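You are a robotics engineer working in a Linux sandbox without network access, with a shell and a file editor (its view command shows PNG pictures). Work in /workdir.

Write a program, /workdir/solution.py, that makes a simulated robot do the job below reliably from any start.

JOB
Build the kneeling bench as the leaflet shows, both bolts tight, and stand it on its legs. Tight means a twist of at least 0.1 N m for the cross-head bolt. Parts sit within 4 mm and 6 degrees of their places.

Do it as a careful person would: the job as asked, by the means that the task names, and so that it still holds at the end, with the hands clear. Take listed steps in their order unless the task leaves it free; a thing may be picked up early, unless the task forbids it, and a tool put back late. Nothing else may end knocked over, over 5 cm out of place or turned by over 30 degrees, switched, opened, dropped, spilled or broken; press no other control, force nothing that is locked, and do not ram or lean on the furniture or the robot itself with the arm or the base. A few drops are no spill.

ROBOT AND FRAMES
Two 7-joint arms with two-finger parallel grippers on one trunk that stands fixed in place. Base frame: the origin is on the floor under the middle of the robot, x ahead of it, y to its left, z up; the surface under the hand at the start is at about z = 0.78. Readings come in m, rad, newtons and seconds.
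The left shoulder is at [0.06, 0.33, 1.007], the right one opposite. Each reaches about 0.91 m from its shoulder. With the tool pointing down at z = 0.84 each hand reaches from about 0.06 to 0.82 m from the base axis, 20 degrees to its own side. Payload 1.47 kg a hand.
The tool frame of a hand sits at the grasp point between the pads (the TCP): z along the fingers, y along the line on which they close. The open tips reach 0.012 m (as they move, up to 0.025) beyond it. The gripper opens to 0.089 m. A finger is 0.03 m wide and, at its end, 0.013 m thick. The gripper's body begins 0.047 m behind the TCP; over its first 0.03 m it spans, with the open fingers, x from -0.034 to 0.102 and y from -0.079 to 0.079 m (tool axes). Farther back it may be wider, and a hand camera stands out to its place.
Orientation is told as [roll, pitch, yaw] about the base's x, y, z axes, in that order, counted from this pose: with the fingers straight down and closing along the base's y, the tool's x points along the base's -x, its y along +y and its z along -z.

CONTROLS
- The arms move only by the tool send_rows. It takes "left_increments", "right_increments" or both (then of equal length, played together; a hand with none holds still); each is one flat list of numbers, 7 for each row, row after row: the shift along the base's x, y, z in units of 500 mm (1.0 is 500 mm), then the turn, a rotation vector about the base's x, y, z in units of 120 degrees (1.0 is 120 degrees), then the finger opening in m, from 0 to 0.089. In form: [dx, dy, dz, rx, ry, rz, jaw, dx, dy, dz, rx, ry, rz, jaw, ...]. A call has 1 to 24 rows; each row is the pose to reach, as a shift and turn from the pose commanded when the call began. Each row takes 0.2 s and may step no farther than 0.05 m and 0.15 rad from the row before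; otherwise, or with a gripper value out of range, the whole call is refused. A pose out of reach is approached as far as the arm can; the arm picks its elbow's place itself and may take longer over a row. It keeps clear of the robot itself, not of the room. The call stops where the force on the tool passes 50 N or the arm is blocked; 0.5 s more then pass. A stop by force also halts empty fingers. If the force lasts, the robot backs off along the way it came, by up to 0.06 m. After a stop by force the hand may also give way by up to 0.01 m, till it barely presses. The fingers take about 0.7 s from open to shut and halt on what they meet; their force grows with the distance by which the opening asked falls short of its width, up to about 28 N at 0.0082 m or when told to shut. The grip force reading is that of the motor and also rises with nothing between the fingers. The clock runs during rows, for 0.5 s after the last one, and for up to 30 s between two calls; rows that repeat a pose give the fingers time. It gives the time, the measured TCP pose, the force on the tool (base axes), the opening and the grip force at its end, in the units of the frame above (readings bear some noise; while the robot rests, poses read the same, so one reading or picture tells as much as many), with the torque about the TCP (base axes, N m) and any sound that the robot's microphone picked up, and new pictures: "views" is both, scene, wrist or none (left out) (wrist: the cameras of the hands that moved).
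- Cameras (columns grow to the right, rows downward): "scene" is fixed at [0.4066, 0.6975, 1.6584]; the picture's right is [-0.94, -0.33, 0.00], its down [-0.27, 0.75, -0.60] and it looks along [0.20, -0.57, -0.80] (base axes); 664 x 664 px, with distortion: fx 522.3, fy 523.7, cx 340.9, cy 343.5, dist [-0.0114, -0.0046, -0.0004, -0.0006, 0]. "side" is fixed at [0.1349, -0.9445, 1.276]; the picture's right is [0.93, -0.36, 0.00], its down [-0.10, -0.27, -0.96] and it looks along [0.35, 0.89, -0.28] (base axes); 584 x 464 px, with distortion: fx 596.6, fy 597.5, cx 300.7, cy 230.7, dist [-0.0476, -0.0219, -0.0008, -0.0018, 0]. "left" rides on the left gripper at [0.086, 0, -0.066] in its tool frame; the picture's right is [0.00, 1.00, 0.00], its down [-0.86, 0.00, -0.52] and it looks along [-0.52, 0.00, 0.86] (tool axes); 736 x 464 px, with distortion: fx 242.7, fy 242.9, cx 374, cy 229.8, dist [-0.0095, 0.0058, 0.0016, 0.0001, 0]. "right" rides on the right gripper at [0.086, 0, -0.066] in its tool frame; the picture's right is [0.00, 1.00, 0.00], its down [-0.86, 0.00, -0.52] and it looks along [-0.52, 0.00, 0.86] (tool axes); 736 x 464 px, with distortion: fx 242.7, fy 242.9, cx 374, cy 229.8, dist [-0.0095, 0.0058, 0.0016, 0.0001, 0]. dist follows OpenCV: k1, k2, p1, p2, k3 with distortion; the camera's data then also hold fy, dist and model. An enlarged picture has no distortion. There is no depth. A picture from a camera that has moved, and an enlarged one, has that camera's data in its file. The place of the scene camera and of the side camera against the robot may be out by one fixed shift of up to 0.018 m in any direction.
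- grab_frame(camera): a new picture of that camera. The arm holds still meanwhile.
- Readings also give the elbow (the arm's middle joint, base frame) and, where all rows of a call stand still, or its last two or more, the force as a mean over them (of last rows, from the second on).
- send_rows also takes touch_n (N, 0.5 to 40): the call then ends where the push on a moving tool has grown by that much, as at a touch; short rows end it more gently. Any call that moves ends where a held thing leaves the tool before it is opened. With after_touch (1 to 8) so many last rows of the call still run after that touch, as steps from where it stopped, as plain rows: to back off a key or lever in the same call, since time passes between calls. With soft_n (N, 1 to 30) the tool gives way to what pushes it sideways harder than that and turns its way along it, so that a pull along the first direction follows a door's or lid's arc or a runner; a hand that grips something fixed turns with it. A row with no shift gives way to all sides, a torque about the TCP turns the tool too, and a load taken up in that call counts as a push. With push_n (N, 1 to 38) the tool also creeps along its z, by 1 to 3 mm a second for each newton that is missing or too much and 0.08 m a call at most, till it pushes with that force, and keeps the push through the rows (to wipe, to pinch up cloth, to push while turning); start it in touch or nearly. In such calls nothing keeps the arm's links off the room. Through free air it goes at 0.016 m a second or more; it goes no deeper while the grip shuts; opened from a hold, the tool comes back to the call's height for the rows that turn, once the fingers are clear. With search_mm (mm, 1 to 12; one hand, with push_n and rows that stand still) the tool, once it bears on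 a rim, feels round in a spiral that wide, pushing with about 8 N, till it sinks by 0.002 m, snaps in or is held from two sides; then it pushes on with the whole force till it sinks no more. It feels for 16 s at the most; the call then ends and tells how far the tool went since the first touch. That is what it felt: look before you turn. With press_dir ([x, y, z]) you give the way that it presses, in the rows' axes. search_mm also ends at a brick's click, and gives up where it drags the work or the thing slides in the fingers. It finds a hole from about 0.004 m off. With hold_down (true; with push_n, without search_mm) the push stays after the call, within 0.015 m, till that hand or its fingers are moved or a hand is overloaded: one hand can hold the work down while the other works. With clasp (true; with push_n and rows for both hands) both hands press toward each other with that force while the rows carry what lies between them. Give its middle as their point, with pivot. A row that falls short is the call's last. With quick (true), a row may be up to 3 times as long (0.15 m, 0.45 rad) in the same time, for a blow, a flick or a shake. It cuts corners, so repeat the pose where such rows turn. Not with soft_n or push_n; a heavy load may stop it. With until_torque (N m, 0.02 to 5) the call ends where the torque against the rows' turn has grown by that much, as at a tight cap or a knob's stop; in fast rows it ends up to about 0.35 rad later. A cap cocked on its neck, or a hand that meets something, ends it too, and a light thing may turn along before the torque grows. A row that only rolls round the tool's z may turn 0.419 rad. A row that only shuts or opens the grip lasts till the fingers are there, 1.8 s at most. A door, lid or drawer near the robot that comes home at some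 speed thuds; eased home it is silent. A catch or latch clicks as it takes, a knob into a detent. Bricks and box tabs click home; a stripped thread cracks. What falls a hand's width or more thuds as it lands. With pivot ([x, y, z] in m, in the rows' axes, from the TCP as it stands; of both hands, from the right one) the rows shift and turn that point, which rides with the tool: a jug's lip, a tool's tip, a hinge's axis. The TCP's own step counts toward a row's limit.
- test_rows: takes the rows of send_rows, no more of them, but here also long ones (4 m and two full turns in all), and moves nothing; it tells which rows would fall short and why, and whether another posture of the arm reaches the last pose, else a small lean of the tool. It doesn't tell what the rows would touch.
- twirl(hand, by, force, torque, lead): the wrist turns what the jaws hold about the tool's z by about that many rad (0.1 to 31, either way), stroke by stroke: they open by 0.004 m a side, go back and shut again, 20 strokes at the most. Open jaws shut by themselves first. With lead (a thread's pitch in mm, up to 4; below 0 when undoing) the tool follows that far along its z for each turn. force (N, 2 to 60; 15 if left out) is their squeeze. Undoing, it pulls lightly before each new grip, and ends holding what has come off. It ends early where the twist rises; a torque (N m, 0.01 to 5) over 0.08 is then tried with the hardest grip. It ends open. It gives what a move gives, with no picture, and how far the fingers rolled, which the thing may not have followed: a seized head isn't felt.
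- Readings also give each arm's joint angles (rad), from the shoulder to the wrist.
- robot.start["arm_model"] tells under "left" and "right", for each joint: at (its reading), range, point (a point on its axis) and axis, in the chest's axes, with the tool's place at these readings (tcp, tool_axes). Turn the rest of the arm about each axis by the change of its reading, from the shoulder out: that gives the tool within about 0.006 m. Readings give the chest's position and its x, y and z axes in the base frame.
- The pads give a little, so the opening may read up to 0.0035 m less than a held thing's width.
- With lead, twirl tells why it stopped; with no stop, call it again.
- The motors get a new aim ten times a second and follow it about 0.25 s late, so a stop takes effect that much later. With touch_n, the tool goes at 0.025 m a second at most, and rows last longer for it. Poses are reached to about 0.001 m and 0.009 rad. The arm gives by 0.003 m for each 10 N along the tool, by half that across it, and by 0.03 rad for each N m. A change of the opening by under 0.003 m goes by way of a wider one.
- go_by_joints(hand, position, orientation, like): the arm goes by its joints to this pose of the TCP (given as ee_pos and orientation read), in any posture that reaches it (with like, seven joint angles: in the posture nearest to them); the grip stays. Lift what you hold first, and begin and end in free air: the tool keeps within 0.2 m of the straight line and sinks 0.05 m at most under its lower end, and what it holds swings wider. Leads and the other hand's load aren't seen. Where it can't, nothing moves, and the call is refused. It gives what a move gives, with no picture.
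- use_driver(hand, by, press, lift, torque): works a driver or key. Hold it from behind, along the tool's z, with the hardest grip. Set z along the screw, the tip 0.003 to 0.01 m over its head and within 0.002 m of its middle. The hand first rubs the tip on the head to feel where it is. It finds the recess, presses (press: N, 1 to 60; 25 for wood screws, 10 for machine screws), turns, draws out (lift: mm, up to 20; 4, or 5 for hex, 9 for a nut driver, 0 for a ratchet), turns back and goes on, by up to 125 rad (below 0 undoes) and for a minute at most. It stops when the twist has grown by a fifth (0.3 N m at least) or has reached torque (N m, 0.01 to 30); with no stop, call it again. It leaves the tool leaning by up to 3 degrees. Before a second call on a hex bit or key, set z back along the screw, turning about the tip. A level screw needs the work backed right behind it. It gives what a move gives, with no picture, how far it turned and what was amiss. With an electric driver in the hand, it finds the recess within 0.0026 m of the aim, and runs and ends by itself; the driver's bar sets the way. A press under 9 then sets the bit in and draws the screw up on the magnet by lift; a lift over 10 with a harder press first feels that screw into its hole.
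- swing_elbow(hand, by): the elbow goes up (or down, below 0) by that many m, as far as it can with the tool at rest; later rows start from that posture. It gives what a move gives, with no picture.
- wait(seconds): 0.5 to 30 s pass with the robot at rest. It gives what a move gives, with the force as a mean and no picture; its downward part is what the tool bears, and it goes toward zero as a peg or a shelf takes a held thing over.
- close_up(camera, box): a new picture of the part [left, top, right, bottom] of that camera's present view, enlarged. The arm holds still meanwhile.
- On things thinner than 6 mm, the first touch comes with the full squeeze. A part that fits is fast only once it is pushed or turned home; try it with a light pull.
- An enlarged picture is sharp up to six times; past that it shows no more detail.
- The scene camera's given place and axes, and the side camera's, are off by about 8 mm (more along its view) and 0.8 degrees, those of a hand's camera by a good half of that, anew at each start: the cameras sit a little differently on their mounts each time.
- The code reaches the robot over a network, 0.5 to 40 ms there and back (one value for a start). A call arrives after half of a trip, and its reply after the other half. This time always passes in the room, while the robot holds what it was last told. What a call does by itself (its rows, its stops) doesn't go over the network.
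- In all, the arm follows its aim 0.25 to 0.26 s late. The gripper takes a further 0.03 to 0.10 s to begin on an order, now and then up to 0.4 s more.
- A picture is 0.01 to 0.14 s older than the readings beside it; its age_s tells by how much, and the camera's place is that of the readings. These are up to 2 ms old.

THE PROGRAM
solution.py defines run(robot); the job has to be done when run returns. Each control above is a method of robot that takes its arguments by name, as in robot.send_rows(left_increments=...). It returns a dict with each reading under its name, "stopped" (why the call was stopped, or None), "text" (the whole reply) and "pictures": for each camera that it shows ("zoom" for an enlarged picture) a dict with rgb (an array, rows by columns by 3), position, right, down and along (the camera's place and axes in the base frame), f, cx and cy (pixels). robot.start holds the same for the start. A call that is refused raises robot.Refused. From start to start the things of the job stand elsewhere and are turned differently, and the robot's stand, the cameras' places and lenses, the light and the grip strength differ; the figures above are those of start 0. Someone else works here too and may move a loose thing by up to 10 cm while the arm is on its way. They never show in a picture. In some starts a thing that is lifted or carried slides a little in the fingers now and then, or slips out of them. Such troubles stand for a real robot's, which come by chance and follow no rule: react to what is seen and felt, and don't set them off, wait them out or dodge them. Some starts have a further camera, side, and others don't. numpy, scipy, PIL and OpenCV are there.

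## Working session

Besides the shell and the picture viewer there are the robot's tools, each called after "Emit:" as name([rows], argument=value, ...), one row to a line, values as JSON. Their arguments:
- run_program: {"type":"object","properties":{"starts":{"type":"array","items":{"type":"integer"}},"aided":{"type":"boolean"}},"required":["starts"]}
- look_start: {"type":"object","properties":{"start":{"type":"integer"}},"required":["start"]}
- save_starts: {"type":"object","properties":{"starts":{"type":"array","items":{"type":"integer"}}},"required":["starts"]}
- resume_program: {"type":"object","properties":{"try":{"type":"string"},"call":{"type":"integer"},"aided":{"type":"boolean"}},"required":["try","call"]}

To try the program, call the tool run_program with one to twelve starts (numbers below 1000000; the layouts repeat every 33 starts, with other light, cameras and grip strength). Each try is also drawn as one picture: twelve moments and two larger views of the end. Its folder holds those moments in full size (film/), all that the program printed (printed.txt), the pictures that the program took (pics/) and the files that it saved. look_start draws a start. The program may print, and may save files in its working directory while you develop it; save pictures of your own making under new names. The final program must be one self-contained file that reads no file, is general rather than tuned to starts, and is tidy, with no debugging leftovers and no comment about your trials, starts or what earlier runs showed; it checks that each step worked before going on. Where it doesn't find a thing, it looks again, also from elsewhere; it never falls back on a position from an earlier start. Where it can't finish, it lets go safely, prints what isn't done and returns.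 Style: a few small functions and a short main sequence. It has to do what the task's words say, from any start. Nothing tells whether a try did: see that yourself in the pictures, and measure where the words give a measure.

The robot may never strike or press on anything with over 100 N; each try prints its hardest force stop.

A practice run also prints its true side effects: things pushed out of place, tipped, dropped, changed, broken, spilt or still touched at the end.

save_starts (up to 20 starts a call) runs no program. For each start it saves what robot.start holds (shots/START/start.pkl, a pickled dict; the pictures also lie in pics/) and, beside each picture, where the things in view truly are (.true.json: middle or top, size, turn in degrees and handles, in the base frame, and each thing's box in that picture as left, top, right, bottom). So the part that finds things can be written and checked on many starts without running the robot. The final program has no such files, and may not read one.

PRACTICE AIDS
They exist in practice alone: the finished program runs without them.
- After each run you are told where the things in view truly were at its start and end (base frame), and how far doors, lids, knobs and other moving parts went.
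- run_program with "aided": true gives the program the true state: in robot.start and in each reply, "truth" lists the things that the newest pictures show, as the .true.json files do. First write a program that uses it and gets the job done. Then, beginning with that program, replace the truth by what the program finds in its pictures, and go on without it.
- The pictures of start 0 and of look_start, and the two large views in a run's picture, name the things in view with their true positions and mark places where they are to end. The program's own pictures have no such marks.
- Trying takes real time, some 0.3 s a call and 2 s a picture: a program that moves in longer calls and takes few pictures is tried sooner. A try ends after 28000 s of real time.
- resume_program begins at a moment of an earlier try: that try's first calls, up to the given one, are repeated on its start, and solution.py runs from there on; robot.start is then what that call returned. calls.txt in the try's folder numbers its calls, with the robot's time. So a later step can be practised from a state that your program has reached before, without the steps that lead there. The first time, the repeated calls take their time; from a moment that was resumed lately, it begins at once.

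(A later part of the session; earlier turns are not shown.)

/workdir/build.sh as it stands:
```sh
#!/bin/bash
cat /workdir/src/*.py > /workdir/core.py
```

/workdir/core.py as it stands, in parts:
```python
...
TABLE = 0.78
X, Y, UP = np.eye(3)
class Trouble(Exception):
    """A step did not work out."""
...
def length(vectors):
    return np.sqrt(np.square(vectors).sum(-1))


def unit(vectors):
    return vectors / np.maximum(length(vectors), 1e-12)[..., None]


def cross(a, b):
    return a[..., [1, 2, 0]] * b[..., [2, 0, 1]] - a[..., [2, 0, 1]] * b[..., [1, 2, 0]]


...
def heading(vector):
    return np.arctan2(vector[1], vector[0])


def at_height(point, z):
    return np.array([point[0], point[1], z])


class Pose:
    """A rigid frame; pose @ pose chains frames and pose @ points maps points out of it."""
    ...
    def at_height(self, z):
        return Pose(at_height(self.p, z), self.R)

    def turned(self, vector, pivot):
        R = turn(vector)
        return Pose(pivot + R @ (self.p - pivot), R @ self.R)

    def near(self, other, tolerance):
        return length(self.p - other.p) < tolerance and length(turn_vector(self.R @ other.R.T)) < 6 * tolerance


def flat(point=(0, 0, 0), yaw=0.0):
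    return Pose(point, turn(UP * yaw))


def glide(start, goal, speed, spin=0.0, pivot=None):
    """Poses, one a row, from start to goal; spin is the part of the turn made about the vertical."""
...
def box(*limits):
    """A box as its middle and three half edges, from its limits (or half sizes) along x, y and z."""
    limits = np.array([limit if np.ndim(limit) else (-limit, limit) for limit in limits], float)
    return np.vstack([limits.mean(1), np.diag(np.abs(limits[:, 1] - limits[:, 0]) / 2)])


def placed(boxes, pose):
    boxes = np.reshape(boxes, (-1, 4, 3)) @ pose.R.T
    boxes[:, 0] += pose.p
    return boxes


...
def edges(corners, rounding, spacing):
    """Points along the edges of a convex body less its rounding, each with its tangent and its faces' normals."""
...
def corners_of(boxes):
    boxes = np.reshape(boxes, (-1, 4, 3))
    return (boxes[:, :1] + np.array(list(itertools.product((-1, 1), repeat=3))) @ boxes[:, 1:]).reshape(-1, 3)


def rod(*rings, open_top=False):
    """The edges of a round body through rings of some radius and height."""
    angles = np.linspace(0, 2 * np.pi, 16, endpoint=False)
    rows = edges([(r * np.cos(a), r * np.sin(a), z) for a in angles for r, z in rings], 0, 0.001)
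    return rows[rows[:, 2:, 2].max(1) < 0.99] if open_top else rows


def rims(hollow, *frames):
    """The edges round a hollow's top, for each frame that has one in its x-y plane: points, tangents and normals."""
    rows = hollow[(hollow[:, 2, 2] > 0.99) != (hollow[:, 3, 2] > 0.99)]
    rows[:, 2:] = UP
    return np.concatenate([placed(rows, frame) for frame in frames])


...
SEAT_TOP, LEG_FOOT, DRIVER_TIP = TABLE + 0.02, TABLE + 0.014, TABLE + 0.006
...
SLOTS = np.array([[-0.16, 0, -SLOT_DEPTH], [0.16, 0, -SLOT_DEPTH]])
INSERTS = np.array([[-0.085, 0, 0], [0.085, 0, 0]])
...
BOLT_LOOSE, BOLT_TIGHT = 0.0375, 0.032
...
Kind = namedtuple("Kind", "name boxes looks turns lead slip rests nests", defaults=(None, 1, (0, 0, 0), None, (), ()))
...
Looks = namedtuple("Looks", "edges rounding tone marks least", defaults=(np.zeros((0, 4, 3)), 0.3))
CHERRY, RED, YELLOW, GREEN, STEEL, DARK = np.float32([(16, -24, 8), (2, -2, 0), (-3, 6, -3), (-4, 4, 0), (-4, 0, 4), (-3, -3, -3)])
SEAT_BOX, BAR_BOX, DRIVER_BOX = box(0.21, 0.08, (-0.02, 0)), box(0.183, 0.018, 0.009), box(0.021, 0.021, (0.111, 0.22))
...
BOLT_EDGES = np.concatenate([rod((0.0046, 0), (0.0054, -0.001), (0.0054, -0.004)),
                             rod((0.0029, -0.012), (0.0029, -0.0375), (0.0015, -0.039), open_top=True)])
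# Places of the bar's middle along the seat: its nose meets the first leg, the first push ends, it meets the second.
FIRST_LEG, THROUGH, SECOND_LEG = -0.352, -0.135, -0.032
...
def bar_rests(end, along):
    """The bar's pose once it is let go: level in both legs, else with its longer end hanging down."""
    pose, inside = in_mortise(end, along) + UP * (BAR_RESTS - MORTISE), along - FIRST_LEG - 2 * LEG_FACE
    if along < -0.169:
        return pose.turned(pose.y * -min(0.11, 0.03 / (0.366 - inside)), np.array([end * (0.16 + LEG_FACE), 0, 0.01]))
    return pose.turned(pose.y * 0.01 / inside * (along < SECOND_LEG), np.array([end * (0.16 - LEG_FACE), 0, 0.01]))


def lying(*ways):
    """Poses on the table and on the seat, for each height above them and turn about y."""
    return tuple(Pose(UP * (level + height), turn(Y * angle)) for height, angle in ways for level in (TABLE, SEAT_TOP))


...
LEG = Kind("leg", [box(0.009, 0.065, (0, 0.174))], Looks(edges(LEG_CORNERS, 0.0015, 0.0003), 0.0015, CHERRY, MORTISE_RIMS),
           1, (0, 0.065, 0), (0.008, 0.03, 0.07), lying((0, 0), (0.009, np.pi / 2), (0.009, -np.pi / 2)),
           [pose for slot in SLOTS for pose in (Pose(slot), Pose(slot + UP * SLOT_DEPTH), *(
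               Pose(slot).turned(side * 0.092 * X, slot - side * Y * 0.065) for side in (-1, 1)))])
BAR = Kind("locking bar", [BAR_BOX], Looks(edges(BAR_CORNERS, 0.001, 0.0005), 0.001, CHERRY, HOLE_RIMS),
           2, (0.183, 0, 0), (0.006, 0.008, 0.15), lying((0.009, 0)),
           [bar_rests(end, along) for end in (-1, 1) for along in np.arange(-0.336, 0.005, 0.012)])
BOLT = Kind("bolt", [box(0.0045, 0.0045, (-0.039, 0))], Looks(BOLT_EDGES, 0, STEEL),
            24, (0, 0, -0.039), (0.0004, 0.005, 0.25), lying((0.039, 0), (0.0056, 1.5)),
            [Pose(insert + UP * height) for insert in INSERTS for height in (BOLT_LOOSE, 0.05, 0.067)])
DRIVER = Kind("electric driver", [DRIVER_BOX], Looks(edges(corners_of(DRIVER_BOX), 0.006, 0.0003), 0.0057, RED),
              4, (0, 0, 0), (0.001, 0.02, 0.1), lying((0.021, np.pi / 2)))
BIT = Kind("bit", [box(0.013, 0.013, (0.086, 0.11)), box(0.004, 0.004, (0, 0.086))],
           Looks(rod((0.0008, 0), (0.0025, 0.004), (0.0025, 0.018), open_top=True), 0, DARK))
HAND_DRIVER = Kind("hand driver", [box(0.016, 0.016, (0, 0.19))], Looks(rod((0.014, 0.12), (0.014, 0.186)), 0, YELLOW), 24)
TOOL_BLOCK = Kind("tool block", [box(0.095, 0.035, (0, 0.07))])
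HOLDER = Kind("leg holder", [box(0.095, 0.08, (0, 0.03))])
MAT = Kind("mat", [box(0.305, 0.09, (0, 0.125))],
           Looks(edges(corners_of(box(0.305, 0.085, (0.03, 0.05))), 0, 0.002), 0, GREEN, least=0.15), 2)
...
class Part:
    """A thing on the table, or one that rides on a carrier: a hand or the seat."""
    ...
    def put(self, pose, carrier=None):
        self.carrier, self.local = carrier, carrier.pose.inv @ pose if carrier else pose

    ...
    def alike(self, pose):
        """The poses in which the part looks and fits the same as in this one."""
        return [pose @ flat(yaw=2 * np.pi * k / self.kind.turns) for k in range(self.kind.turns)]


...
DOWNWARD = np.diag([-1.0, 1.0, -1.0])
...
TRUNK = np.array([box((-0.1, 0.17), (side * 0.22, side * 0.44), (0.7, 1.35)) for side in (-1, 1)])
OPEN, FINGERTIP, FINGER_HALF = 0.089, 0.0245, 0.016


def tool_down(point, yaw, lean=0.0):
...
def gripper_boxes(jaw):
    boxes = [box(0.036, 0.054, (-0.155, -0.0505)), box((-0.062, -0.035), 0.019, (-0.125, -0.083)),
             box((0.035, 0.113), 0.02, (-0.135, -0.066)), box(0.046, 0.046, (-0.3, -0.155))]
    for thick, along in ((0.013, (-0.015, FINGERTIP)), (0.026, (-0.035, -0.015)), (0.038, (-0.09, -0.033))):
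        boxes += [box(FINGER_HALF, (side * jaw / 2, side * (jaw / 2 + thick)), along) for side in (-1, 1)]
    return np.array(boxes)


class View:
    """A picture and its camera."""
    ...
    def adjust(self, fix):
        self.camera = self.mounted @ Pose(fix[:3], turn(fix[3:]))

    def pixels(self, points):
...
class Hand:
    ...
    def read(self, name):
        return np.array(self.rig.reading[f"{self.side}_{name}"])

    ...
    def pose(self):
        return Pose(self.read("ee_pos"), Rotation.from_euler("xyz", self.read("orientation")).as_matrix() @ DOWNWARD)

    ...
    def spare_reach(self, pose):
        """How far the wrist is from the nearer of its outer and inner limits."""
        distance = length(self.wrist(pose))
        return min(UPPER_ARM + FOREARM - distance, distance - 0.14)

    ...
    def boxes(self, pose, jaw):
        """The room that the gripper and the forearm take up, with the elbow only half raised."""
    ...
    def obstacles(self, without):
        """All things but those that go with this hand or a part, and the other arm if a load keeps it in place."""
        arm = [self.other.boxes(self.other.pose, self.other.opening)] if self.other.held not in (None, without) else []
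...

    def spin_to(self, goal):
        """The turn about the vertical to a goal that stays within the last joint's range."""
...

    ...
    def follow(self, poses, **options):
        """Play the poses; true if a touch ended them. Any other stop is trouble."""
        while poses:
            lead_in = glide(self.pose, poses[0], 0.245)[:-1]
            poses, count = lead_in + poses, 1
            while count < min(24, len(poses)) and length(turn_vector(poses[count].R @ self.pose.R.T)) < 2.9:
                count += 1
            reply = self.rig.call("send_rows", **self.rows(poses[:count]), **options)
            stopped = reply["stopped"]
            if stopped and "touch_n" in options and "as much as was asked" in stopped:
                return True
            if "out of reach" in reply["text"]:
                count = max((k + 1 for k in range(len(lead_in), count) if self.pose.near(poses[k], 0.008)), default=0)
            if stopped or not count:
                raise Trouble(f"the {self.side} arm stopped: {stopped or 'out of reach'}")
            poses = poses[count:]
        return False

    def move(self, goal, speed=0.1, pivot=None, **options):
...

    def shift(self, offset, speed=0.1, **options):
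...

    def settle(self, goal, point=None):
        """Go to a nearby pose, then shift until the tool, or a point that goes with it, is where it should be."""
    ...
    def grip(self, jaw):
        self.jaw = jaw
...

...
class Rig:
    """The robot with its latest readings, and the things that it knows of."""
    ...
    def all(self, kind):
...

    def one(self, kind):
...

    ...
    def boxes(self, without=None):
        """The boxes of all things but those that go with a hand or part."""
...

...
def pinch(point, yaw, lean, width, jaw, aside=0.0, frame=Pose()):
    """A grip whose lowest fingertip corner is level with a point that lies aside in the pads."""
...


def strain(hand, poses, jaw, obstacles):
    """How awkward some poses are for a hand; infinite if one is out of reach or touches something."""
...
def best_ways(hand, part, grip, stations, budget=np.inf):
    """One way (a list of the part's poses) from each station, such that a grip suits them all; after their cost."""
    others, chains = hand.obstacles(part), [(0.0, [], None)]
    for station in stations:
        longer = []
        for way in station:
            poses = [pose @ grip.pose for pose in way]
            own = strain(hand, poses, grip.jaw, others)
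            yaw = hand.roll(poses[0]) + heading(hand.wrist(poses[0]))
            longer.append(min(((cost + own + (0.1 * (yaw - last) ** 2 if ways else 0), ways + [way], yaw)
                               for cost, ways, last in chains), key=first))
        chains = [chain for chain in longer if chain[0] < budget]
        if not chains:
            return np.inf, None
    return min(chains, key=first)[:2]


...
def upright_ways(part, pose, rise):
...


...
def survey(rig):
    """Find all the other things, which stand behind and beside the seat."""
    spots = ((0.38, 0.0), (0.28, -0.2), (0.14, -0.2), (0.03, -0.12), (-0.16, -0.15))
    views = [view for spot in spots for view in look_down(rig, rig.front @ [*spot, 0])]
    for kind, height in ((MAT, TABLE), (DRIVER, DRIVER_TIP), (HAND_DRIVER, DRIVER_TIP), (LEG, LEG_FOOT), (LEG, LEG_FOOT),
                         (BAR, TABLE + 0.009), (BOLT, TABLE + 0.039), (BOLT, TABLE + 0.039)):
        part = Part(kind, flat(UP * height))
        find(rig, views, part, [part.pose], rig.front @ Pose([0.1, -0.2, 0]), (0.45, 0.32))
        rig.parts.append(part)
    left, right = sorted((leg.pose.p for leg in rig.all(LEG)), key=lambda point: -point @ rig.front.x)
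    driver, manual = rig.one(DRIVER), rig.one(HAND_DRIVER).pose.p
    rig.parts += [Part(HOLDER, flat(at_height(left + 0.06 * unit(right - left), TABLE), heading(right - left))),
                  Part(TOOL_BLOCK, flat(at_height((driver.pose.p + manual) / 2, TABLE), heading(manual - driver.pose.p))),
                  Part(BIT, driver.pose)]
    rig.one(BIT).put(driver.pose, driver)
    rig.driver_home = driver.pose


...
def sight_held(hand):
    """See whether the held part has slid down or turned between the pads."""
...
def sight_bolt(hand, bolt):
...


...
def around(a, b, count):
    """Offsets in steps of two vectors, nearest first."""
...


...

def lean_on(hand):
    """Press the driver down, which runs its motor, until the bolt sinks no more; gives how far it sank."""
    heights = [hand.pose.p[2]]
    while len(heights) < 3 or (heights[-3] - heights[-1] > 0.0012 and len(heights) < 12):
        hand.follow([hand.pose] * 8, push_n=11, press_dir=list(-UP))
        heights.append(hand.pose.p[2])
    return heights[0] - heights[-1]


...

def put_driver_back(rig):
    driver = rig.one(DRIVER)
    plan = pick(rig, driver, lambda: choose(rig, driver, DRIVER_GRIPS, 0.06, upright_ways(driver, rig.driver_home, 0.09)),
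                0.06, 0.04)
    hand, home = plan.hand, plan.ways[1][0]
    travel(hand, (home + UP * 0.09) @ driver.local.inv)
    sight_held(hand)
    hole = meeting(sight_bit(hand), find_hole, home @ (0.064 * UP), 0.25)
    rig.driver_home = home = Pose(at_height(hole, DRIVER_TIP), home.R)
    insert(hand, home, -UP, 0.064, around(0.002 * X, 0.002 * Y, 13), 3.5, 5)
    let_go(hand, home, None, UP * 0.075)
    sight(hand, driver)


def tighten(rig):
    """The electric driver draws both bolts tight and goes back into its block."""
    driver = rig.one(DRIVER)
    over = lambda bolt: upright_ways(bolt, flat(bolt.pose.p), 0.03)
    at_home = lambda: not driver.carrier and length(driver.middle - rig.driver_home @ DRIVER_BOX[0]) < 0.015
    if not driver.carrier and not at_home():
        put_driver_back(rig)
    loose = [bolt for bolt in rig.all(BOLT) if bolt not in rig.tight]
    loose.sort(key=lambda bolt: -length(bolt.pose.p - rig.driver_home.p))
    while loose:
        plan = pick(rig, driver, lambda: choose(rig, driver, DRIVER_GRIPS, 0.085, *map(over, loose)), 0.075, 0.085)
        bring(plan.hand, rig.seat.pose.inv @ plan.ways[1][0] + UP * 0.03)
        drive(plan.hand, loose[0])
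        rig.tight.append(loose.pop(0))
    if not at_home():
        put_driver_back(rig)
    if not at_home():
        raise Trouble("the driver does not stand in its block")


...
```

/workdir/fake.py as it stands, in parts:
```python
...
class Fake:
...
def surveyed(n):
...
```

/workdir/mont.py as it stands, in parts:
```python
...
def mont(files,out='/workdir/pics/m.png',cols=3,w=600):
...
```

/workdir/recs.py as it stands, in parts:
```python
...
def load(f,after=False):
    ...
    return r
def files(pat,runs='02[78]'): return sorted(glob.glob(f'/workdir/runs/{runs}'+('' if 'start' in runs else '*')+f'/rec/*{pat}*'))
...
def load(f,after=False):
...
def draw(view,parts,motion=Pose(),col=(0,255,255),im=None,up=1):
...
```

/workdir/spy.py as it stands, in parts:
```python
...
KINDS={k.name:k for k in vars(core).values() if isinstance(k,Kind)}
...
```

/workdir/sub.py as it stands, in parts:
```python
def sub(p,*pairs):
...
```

```bash
cd /workdir && cat > t_hd3.py <<'E'
from fake import *
for n in (19,):
    f=Fake(n); rig=Rig(f); f.rig=rig
    rig.parts+=surveyed(85)
    d=rig.one(DRIVER); rig.parts.append(Part(BIT,d.pose)); seat=rig.seat
    for l,s in zip(rig.all(LEG),SLOTS): l.put(seat.pose@Pose(s),seat)
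    rig.one(BAR).put(seat.pose@bar_rests(1,0),seat)
    for b,i in zip(rig.all(BOLT),INSERTS): b.put(seat.pose@Pose(i+UP*BOLT_LOOSE),seat)
    hd=rig.one(HAND_DRIVER)
    for p in rig.parts: print(p.kind.name,p.pose.p.round(3),np.degrees(heading(p.pose.x)).round())
    for h in rig.hands:
      for z in (.13,.145,.155):
        for lean in (0,.1,.2,.3,.4,.5,.65,.8,1.,-.2,-.4,-.6):
            g=pinch(UP*z,0,lean,.027,.045,-.028*np.clip(lean,-.4,.4)); ob=h.obstacles(hd)
            c=[(strain(h,[p@g.pose for p in w],.045,ob),k*15) for k,w in enumerate(upright_ways(hd,hd.pose,.075))]
            reach=max(min(h.spare_reach(p@g.pose) for p in w) for w in upright_ways(hd,hd.pose,.075))
            if min(c)[0]<np.inf or lean in(0,.3):
                k=[sum(strain(h,[w[0]@g.pose],.03,ob)<np.inf for w in upright_ways(hd,flat(b.pose.p+UP*.01),0))*15 for b in rig.all(BOLT)]
                print(h.side,z,lean,np.round(min(c),1),'reach',round(reach,3),*k)
E
OMP_NUM_THREADS=1 python t_hd3.py
```

```text
table [0.   0.   0.78] 0.0
seat [ 0.461 -0.333  0.8  ] 42.0
mat [ 0.652 -0.798  0.78 ] -45.0
electric driver [ 0.751 -0.046  0.786] 37.0
hand driver [ 0.8   -0.112  0.786] 2.0
leg [ 0.342 -0.44   0.788] 42.0
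leg [ 0.58  -0.226  0.788] 42.0
locking bar [ 0.461 -0.333  0.819] -138.0
bolt [ 0.398 -0.39   0.838] 42.0
bolt [ 0.524 -0.276  0.838] 42.0
leg holder [ 0.66  -0.413  0.78 ] -134.0
tool block [ 0.775 -0.079  0.78 ] -53.0
bit [ 0.751 -0.046  0.786] 37.0
left 0.13 0 [inf  0.] reach -0.177 0 0
left 0.13 0.3 [inf  0.] reach -0.103 0 0
left 0.145 0 [inf  0.] reach -0.182 0 0
left 0.145 0.3 [inf  0.] reach -0.107 0 0
left 0.155 0 [inf  0.] reach -0.185 0 0
left 0.155 0.3 [inf  0.] reach -0.111 0 0
right 0.13 0 [inf  0.] reach -0.092 300 300
right 0.13 0.3 [inf  0.] reach -0.017 300 300
right 0.13 0.5 [19.5 45. ] reach 0.034 285 300
right 0.13 0.65 [ 1.6 60. ] reach 0.07 270 285
right 0.13 0.8 [ 0.7 60. ] reach 0.102 270 270
right 0.13 1.0 [ 0.6 60. ] reach 0.135 195 270
right 0.13 -0.6 [  4.1 240. ] reach 0.058 330 330
right 0.145 0 [inf  0.] reach -0.097 300 300
right 0.145 0.3 [inf  0.] reach -0.022 300 300
right 0.145 0.5 [21.3 45. ] reach 0.029 285 300
right 0.145 0.65 [ 2.1 60. ] reach 0.066 270 285
right 0.145 0.8 [ 0.7 60. ] reach 0.098 270 270
right 0.145 1.0 [ 0.6 60. ] reach 0.132 210 270
right 0.145 -0.6 [  8. 240.] reach 0.054 330 330
right 0.155 0 [inf  0.] reach -0.101 300 300
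right 0.155 0.3 [inf  0.] reach -0.026 300 300
right 0.155 0.5 [22.5 45. ] reach 0.025 285 300
right 0.155 0.65 [ 2.9 60. ] reach 0.063 270 285
right 0.155 0.8 [ 0.8 45. ] reach 0.096 270 270
right 0.155 1.0 [ 0.6 60. ] reach 0.131 210 270
right 0.155 -0.6 [  9.1 225. ] reach 0.051 330 330
```

```bash
cd /workdir && ls runs/041_start3/ runs/041_start3/pics | tail -30; cat mont.py; df -h /workdir | tail -1
```

```text
502_left.json
502_left.png
504_left.json
504_left.png
506_left.json
506_left.png
508_left.json
508_left.png
510_left.json
510_left.png
512_left.json
512_left.png
514_left.json
514_left.png
516_left.json
516_left.png
518_left.json
518_left.png
521_left.json
521_left.png
523_left.json
523_left.png
525_left.json
525_left.png
527_left.json
527_left.png
529_left.json
529_left.png
531_left.json
531_left.png
import sys,glob,cv2,numpy as np
def mont(files,out='/workdir/pics/m.png',cols=3,w=600):
    ims=[]
    for f in files:
        im=cv2.imread(f) if isinstance(f,str) else f
        s=min(w/im.shape[1], w*464/736/im.shape[0]) if im.shape[1]>1.3*im.shape[0] else w/im.shape[1]
        im=cv2.resize(im,None,fx=s,fy=s,interpolation=cv2.INTER_AREA)
        if isinstance(f,str): cv2.putText(im,f.split('/')[-1][:-4],(4,16),0,.5,(0,255,255),1)
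        ims.append(im)
    H=max(i.shape[0] for i in ims); rows=-(-len(ims)//cols)
    M=np.zeros((H*rows,w*cols,3),np.uint8)
    for k,i in enumerate(ims): M[k//cols*H:k//cols*H+i.shape[0],k%cols*w:k%cols*w+min(w,i.shape[1])]=i[:,:w]
    cv2.imwrite(out,M)
if __name__=='__main__':
    run=sorted(glob.glob(f'/workdir/runs/{sys.argv[1]}*'))[-1]
    fs=[sorted(glob.glob(f'{run}/pics/{int(n):03d}_*.png'))[0] for n in sys.argv[4:]]
    mont(fs,cols=int(sys.argv[2]),w=int(sys.argv[3]))
/dev/vda        252G  5.3G   76G   7% /
```

```bash
cd /workdir && ls runs/041_start3/pics/*.png | tail -30 | xargs -n1 basename | tr '\n' ' '; python - <<'E'
import cv2,glob,numpy as np
from mont import mont
fs=sorted(glob.glob('runs/041_start3/pics/*_left.png'))[-27:]
sel=[fs[0],fs[1],fs[3],fs[7],fs[9],fs[-1]]
ims=[]
for f in sel:
    im=cv2.imread(f); im=np.uint8(255*(im/255.)**.7)
    ims.append(cv2.resize(im[70:330,200:560],None,fx=2,fy=2,interpolation=cv2.INTER_CUBIC))
mont(ims,cols=3,w=600); print(sel)
E
```

```text
439_zoom.png 441_zoom.png 443_zoom.png 445_zoom.png 464_left.png 465_zoom.png 468_left.png 478_left.png 484_left.png 486_left.png 488_left.png 490_left.png 492_left.png 494_left.png 498_left.png 502_left.png 504_left.png 506_left.png 508_left.png 510_left.png 512_left.png 514_left.png 516_left.png 518_left.png 521_left.png 523_left.png 525_left.png 527_left.png 529_left.png 531_left.png ['runs/041_start3/pics/430_left.png', 'runs/041_start3/pics/438_left.png', 'runs/041_start3/pics/468_left.png', 'runs/041_start3/pics/488_left.png', 'runs/041_start3/pics/492_left.png', 'runs/041_start3/pics/531_left.png']
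```

View /workdir/pics/m.png

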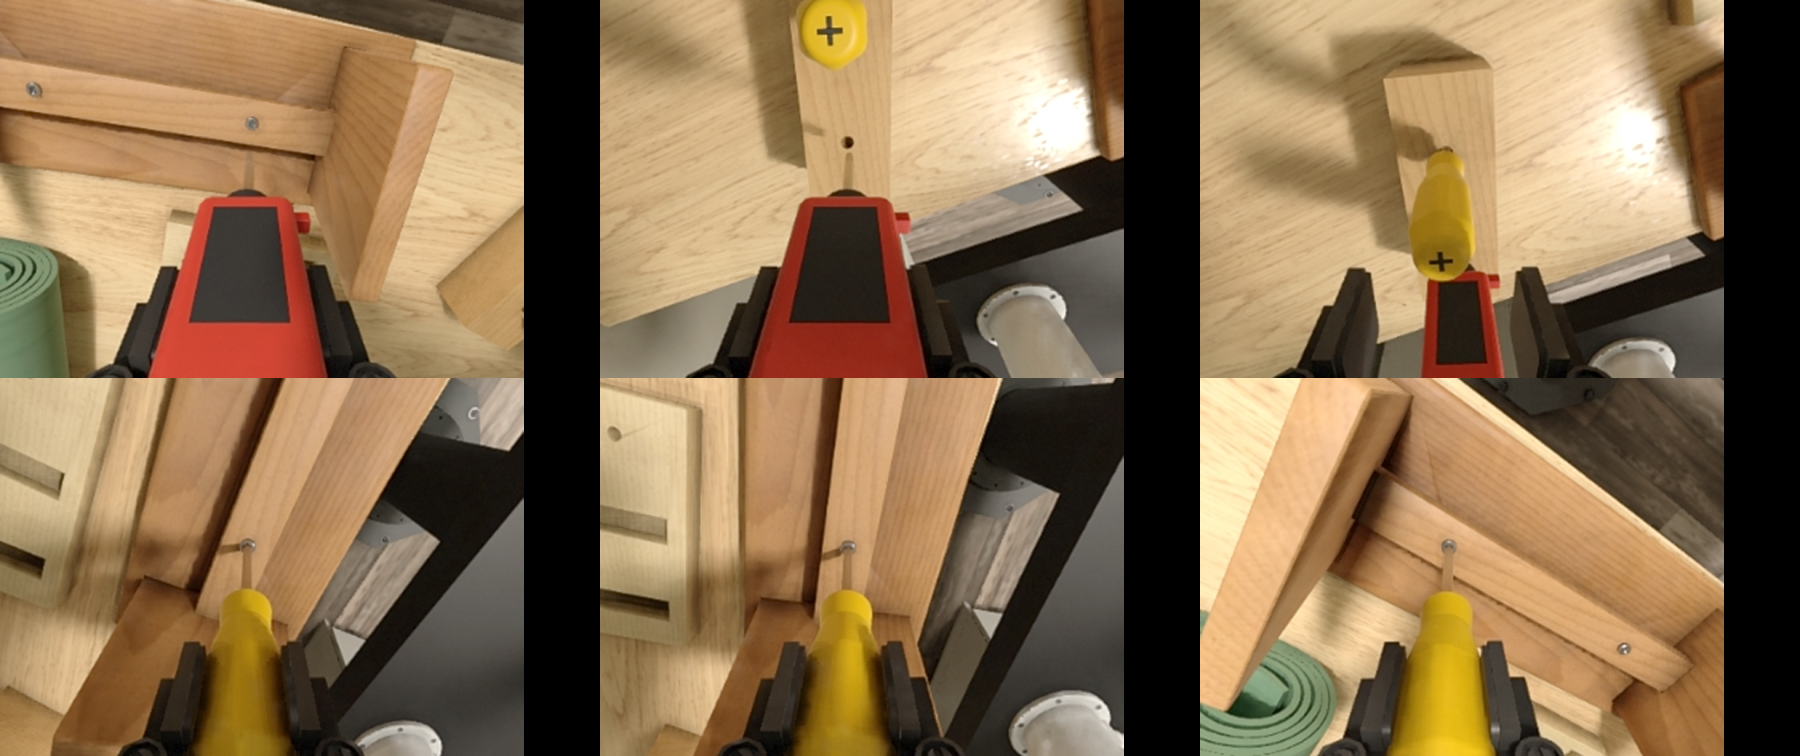

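```bash
cd /workdir && cat > t_x.py <<'E'
from recs import *
from mont import mont
ims=[]
for f in files('survey','03[57]')[:8]:
    r=load(f,True); rig=r['rig']; hd=rig.one(HAND_DRIVER)
    best=None
    for v in r['views']:
        q=v.pixels(hd.pose@np.array([[0,0,.07],[0,0,.19]]))
        if (q>30).all() and (q<v.size-30).all():
            L=length(q[0]-q[1])
            if best is None or L>best[0]: best=(L,v,q)
    L,v,q=best; m=q.mean(0); h=int(L*.7)
    im=cv2.getRectSubPix(v.rgb[...,::-1].copy(),(2*h,2*h),tuple(m)); im=np.uint8(255*(im/255.)**.7)
    ims.append(cv2.resize(im,(400,400),interpolation=cv2.INTER_CUBIC)); print(f[-40:],L)
mont(ims,cols=4,w=400)
E
OMP_NUM_THREADS=1 python t_x.py
```

```text
dir/runs/035_start18/rec/002_survey_.pkl 112.99635715431994
dir/runs/035_start19/rec/002_survey_.pkl 100.41419208822879
kdir/runs/035_start3/rec/002_survey_.pkl 98.15430723091013
dir/runs/035_start33/rec/002_survey_.pkl 104.29452724597876
dir/runs/035_start34/rec/002_survey_.pkl 78.5485281389529
dir/runs/035_start35/rec/002_survey_.pkl 92.0830286247754
dir/runs/035_start37/rec/002_survey_.pkl 83.60535630376182
dir/runs/035_start38/rec/002_survey_.pkl 77.36977023743574
```

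View /workdir/pics/m.png

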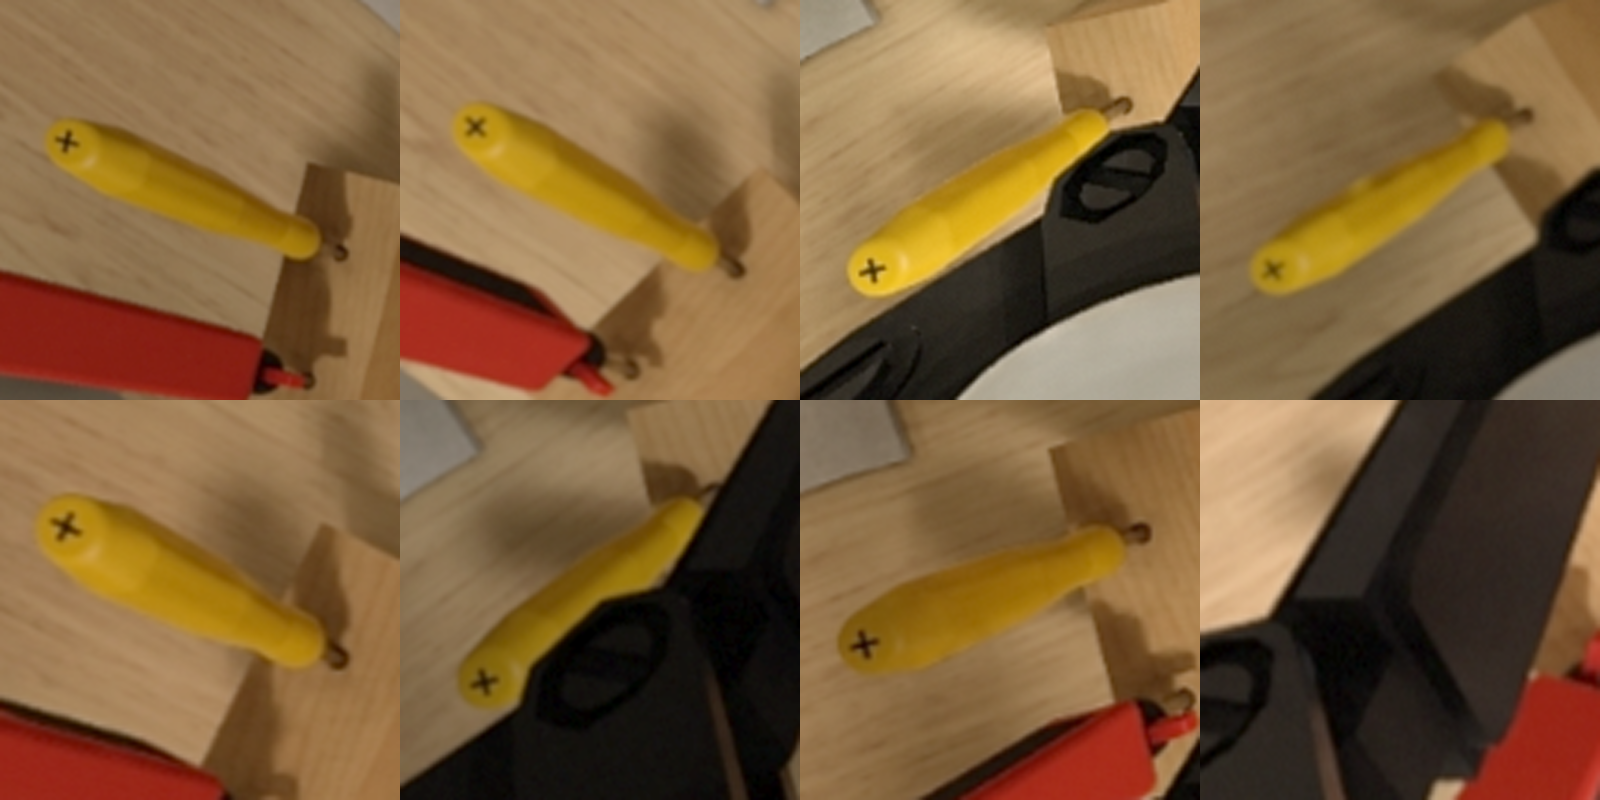

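```bash
cd /workdir && cat runs/041_start3/pics/488_left.json | head -c 900; echo; cat > t_x.py <<'E'
from recs import *
from mont import mont
import json
ims=[]
def view_of(f):
    j=json.load(open(f[:-4]+'.json')); j['rgb']=cv2.imread(f)[...,::-1].copy()
    for k in('position','right','down','along'): j[k]=np.array(j[k])
    return View(j)
for run in ('041_start3','041_start73','041_start37'):
    fs=sorted(glob.glob(f'runs/{run}/pics/*_left.png'))
    print(run,[f[-12:-9] for f in fs[-40:]])
f='runs/041_start3/pics/488_left.png'
im=cv2.imread(f); im=np.uint8(255*(im/255.)**.6)
cv2.imwrite('pics/m.png',cv2.resize(im[130:464,220:540],None,fx=3,fy=3,interpolation=cv2.INTER_CUBIC))
E
OMP_NUM_THREADS=1 python t_x.py
```

```text
{"position": [0.424, 0.0257, 1.0552], "right": [-0.9098, -0.4151, 0.0036], "down": [-0.3549, 0.7825, 0.5116], "along": [-0.2152, 0.4641, -0.8593], "f": 242.7, "cx": 374.0, "cy": 229.8, "fy": 242.9, "dist": [-0.0095, 0.0058, 0.0016, 0.0001, 0], "model": "radial", "age_s": 0.028}
041_start3 ['396', '398', '400', '403', '405', '407', '409', '411', '413', '415', '417', '419', '422', '430', '438', '464', '468', '478', '484', '486', '488', '490', '492', '494', '498', '502', '504', '506', '508', '510', '512', '514', '516', '518', '521', '523', '525', '527', '529', '531']
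041_start73 ['296', '300', '301', '313', '319', '322', '324', '326', '329', '331', '333', '335', '337', '339', '341', '343', '345', '347', '349', '352', '361', '365', '366', '378', '387', '390', '392', '394', '396', '398', '400', '402', '404', '406', '409', '411', '413', '415', '417', '420']
041_start37 ['306', '310', '311', '322', '328', '331', '333', '335', '337', '339', '341', '344', '346', '348', '350', '352', '354', '356', '358', '361', '369', '374', '375', '386', '392', '396', '398', '400', '402', '404', '406', '408', '410', '412', '414', '416', '418', '420', '422', '425']
```

View /workdir/pics/m.png

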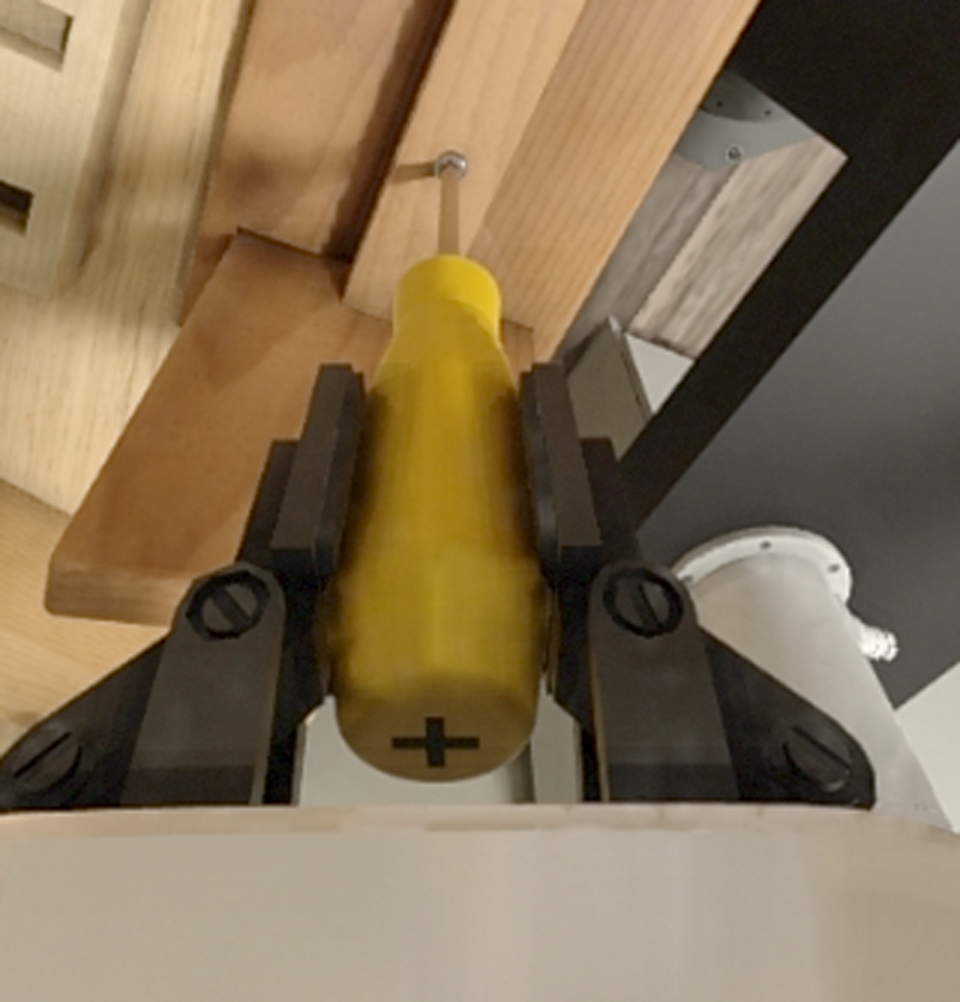

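```bash
cd /workdir && grep -h -i "torque" runs/04*/log.txt | grep -i stopped | cut -c1-400 | head -3; cat sub.py; cp -r src old/src_electric; grep -n "DRIVER\|BIT\b" src/*.py | cut -c1-170
```

```text
def sub(p,*pairs):
    p='/workdir/src/'+[f for f in __import__('os').listdir('/workdir/src') if f.startswith(p)][0]
    s=open(p).read()
    for a,b in zip(pairs[::2],pairs[1::2]):
        if isinstance(a,tuple):
            i=s.index(a[0]); j=s.index(a[1],i) if a[1] else len(s); s=s[:i]+b+s[j:]
        else:
            assert s.count(a)==1,(p,a,s.count(a)); s=s.replace(a,b)
    open(p,'w').write(s)
src/b_parts.py:41:SEAT_TOP, LEG_FOOT, DRIVER_TIP = TABLE + 0.02, TABLE + 0.014, TABLE + 0.006
src/b_parts.py:57:SEAT_BOX, BAR_BOX, DRIVER_BOX = box(0.21, 0.08, (-0.02, 0)), box(0.183, 0.018, 0.009), box(0.021, 0.021, (0.111, 0.22))
src/b_parts.py:109:DRIVER = Kind("electric driver", [DRIVER_BOX], Looks(edges(corners_of(DRIVER_BOX), 0.006, 0.0003), 0.0057, RED),
src/b_parts.py:111:BIT = Kind("bit", [box(0.013, 0.013, (0.086, 0.11)), box(0.004, 0.004, (0, 0.086))],
src/b_parts.py:113:HAND_DRIVER = Kind("hand driver", [box(0.016, 0.016, (0, 0.19))], Looks(rod((0.014, 0.12), (0.014, 0.186)), 0, YELLOW), 24)
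src/e_fit.py:152:    return [part] + [other for other in rig.parts if other.carrier is part and other.kind is not BIT]
src/e_fit.py:168:                                   toned=part.kind is DRIVER)
src/f_sight.py:135:    for kind, height in ((MAT, TABLE), (DRIVER, DRIVER_TIP), (HAND_DRIVER, DRIVER_TIP), (LEG, LEG_FOOT), (LEG, LEG_FOOT),
src/f_sight.py:141:    driver, manual = rig.one(DRIVER), rig.one(HAND_DRIVER).pose.p
src/f_sight.py:144:                  Part(BIT, driver.pose)]
src/f_sight.py:145:    rig.one(BIT).put(driver.pose, driver)
src/f_sight.py:266:    motion, match, _ = fit(rig, [blend], rig.all(BIT), turns(tool.y * 0.05, tool.x * 0.02), hand.pose.p, toned=True)
src/g_steps.py:262:DRIVER_GRIPS = [pinch(UP * 0.163, 0, lean, 0.042, 0.066, -0.028 * lean) for lean in (0, 0.12, 0.24, 0.36, 0.5)]
src/g_steps.py:307:    driver = rig.one(DRIVER)
src/g_steps.py:308:    plan = pick(rig, driver, lambda: choose(rig, driver, DRIVER_GRIPS, 0.06, upright_ways(driver, rig.driver_home, 0.09)),
src/g_steps.py:314:    rig.driver_home = home = Pose(at_height(hole, DRIVER_TIP), home.R)
src/g_steps.py:322:    driver = rig.one(DRIVER)
src/g_steps.py:324:    at_home = lambda: not driver.carrier and length(driver.middle - rig.driver_home @ DRIVER_BOX[0]) < 0.015
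src/g_steps.py:330:        plan = pick(rig, driver, lambda: choose(rig, driver, DRIVER_GRIPS, 0.085, *map(over, loose)), 0.075, 0.085)
```

```bash
cd /workdir && python - <<'E'
from sub import sub
sub('b',
('def rod(','def rims'),
'''def rod(*rings, without=0):
    """The edges of a round body through rings of some radius and height, without its top (1) or bottom (-1)."""
    angles = np.linspace(0, 2 * np.pi, 16, endpoint=False)
    rows = edges([(r * np.cos(a), r * np.sin(a), z) for a in angles for r, z in rings], 0, 0.001)
    return rows[(without * rows[:, 2:, 2]).max(1) < 0.99]


''',
'(0.0015, -0.039), open_top=True)])\n','''(0.0015, -0.039), without=1)])
HANDLE_EDGES = np.concatenate([rod((0.0115, 0.09), (0.0115, 0.1), without=1),
                               rod((0.0108, 0.106), (0.0135, 0.13), (0.0145, 0.168), (0.0135, 0.184), (0.0105, 0.19), without=-1)])
''',
'SEAT_BOX, BAR_BOX, DRIVER_BOX = box(0.21, 0.08, (-0.02, 0)), box(0.183, 0.018, 0.009), box(0.021, 0.021, (0.111, 0.22))',
'SEAT_BOX, BAR_BOX, POWER_BOX = box(0.21, 0.08, (-0.02, 0)), box(0.183, 0.018, 0.009), box(0.021, 0.021, (0.111, 0.22))',
('DRIVER = Kind("electric','TOOL_BLOCK'),
'''DRIVER = Kind("driver", [box(0.0125, 0.0125, (0.09, 0.19))], Looks(HANDLE_EDGES, 0, YELLOW),
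              24, (0, 0, 0), (0.001, 0.02, 0.15), lying((0.011, 1.53)))
SHAFT = Kind("shaft", [box(0.003, 0.003, (0, 0.09))], Looks(rod((0.0008, 0), (0.003, 0.005), (0.003, 0.025), without=1), 0, DARK))
POWER_DRIVER = Kind("electric driver", [POWER_BOX, box(0.013, 0.013, (0, 0.111))],
                    Looks(edges(corners_of(POWER_BOX), 0.006, 0.0003), 0.0057, RED), 4)
''')
sub('c',
'''            if stopped and "touch_n" in options and "as much as was asked" in stopped:
                return True''',
'''            if stopped and any(option in options and words in stopped for option, words in WANTED_STOPS.items()):
                return True''',
'"""Play the poses; true if a touch ended them. Any other stop is trouble."""','"""Play the poses; true if a touch or twist that was asked for ended them. Any other stop is trouble."""',
'OPEN, FINGERTIP, FINGER_HALF = 0.089, 0.0245, 0.016\n','OPEN, FINGERTIP, FINGER_HALF = 0.089, 0.0245, 0.016\nWANTED_STOPS = {"touch_n": "as much as was asked", "until_torque": "torque"}\n')
sub('d','own = strain(hand, poses, grip.jaw, others)','own = 0 if poses[0].near(hand.pose, 1e-6) else strain(hand, poses, grip.jaw, others)')
sub('e','other.kind is not BIT','other.kind is not SHAFT')
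sub('f','((MAT, TABLE), (DRIVER, DRIVER_TIP), (HAND_DRIVER, DRIVER_TIP), (LEG','((MAT, TABLE), (POWER_DRIVER, DRIVER_TIP), (DRIVER, DRIVER_TIP), (LEG',
'driver, manual = rig.one(DRIVER), rig.one(HAND_DRIVER).pose.p','driver, beside = rig.one(DRIVER), rig.one(POWER_DRIVER).pose.p',
'(driver.pose.p + manual) / 2, TABLE), heading(manual - driver.pose.p)','(driver.pose.p + beside) / 2, TABLE), heading(beside - driver.pose.p)',
'Part(BIT, driver.pose)]\n    rig.one(BIT)','Part(SHAFT, driver.pose)]\n    rig.one(SHAFT)',
'rig.all(BIT)','rig.all(SHAFT)')
sub('g',
'DRIVER_GRIPS = [pinch(UP * 0.163, 0, lean, 0.042, 0.066, -0.028 * lean) for lean in (0, 0.12, 0.24, 0.36, 0.5)]',
'''DRIVER_GRIPS = [pinch(UP * 0.138, 0, lean, 0.028, 0.05, -0.028 * lean) for lean in (0, 0.15, 0.3, 0.45, 0.6, 0.75)]
STROKE, TWIST = np.radians(186), 0.2''',
('def lean_on','def put_driver_back'),
'''def roll_driver(hand, angle, speed, **options):
    """Turn the held driver clockwise about the vertical through its tip."""
    tip = hand.held.pose.p
    return hand.follow(glide(hand.pose, hand.pose.turned(-UP * angle, tip), speed, -angle, tip), **options)


def twist(hand):
    """The torque with which the hand turns the driver clockwise."""
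    return (hand.read("moment") + cross(hand.pose.p - hand.held.pose.p, hand.read("force")))[2]


def draw_tight(hand, press):
    """Turn on in small steps until the twist is reached, then ease back so that the tip comes free; true if it was."""
    for _ in range(10):
        if twist(hand) < TWIST:
            roll_driver(hand, 0.07, 0.03, **press)
    tight = twist(hand) >= TWIST
    for _ in range(6):
        if twist(hand) > 0.05:
            roll_driver(hand, -0.04, 0.03, **press)
    return tight


def screw(hand, head):
    """Half turns with the driver's tip at a bolt's head, until the bolt is tight (true) or does not sink as it should."""
    driver, press, heights, tight = hand.held, dict(push_n=12, press_dir=list(-UP)), [], False
    start = flat(head + UP * 0.007, heading(driver.pose.x))
    hand.move(start @ driver.local.inv, 0.025, driver.pose.p, touch_n=4)
    while not tight and (len(heights) < 5 or (heights[-5] - heights[-1] > 0.0008 and len(heights) < 20)):
        start = start.at_height(driver.pose.p[2])
        hand.settle(start @ driver.local.inv, start.p)
        touched = hand.shift(-UP * 0.025, 0.025, touch_n=3)
        heights.append(driver.pose.p[2])
        if not touched or heights[-1] < heights[-2:][0] - 0.004:
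            break
        tight = roll_driver(hand, STROKE, 0.25, until_torque=0.12, **press) and draw_tight(hand, press)
        hand.shift(UP * 0.009, 0.04)
        if not tight:
            roll_driver(hand, -((heading(start.x) - heading(driver.pose.x) + 1) % (2 * np.pi) - 1), 0.25)
    hand.shift(UP * 0.026, 0.05)
    return tight


def drive(hand, bolt):
    """Drive a bolt until the twist is felt and its head is seen to bear on the bar."""
    driver, start = hand.held, hand.pose
    sight_bolt(hand, bolt)
    for offset in around(0.002 * unit(at_height(hand.pose.x, 0)), 0.0018 * hand.pose.y, 5):
        tight = screw(hand, bolt.pose.p + offset)
        hand.follow(glide(hand.pose, start, 0.15, hand.spin_to(start)))
        sight_held(hand)
        sight_bolt(hand, bolt)
        if tight and bolt.local.p[2] < BOLT_TIGHT + 0.0022:
            return
    raise Trouble("a bolt does not draw tight")


''',
'"""The electric driver draws both','"""The hand driver draws both',
'over = lambda bolt: upright_ways(bolt, flat(bolt.pose.p), 0.03)',
'over = lambda bolt: [[pose @ flat(yaw=-STROKE * k / 4) for k in range(5)] for pose in driver.alike(flat(bolt.pose.p))]',
'rig.driver_home @ DRIVER_BOX[0]','rig.driver_home @ DRIVER.boxes[0][0]')
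E
./build.sh; cat > t_x.py <<'E'
from recs import *
from mont import mont
import json,spy
spy.KINDS['hand driver']=DRIVER; spy.KINDS['bit']=SHAFT
ims=[]
for run,n in (('041_start3','486'),('041_start3','521'),('041_start73','390'),('041_start37','396')):
    f=f'runs/{run}/pics/{n}_left.png'
    r=load(sorted(glob.glob(f'runs/{run}/rec/*'))[-1],True); rig=r['rig']; h=rig.hands[0]
    j=json.load(open(f[:-4]+'.json')); j['rgb']=cv2.imread(f)[...,::-1].copy()
    for k in('position','right','down','along'): j[k]=np.array(j[k])
    v=View(j); v.mounted=h.mount; v.adjust(h.fix); v.in_front=placed(gripper_boxes(.027),Pose()); v.rig=rig; del rig.parts[1:]
    d=Part(DRIVER,Pose([0,0,.1595],DOWNWARD)); s=Part(SHAFT,d.pose)
    v.rgb=np.uint8(255*(v.rgb/255.)**.6)
    im=draw(v,[d,s],up=3,col=(255,0,0)); ims.append(im[480:1250,920:1330])
cv2.imwrite('pics/m.png',np.hstack(ims))
E
OMP_NUM_THREADS=1 python t_x.py
```

```text
(no output)
```

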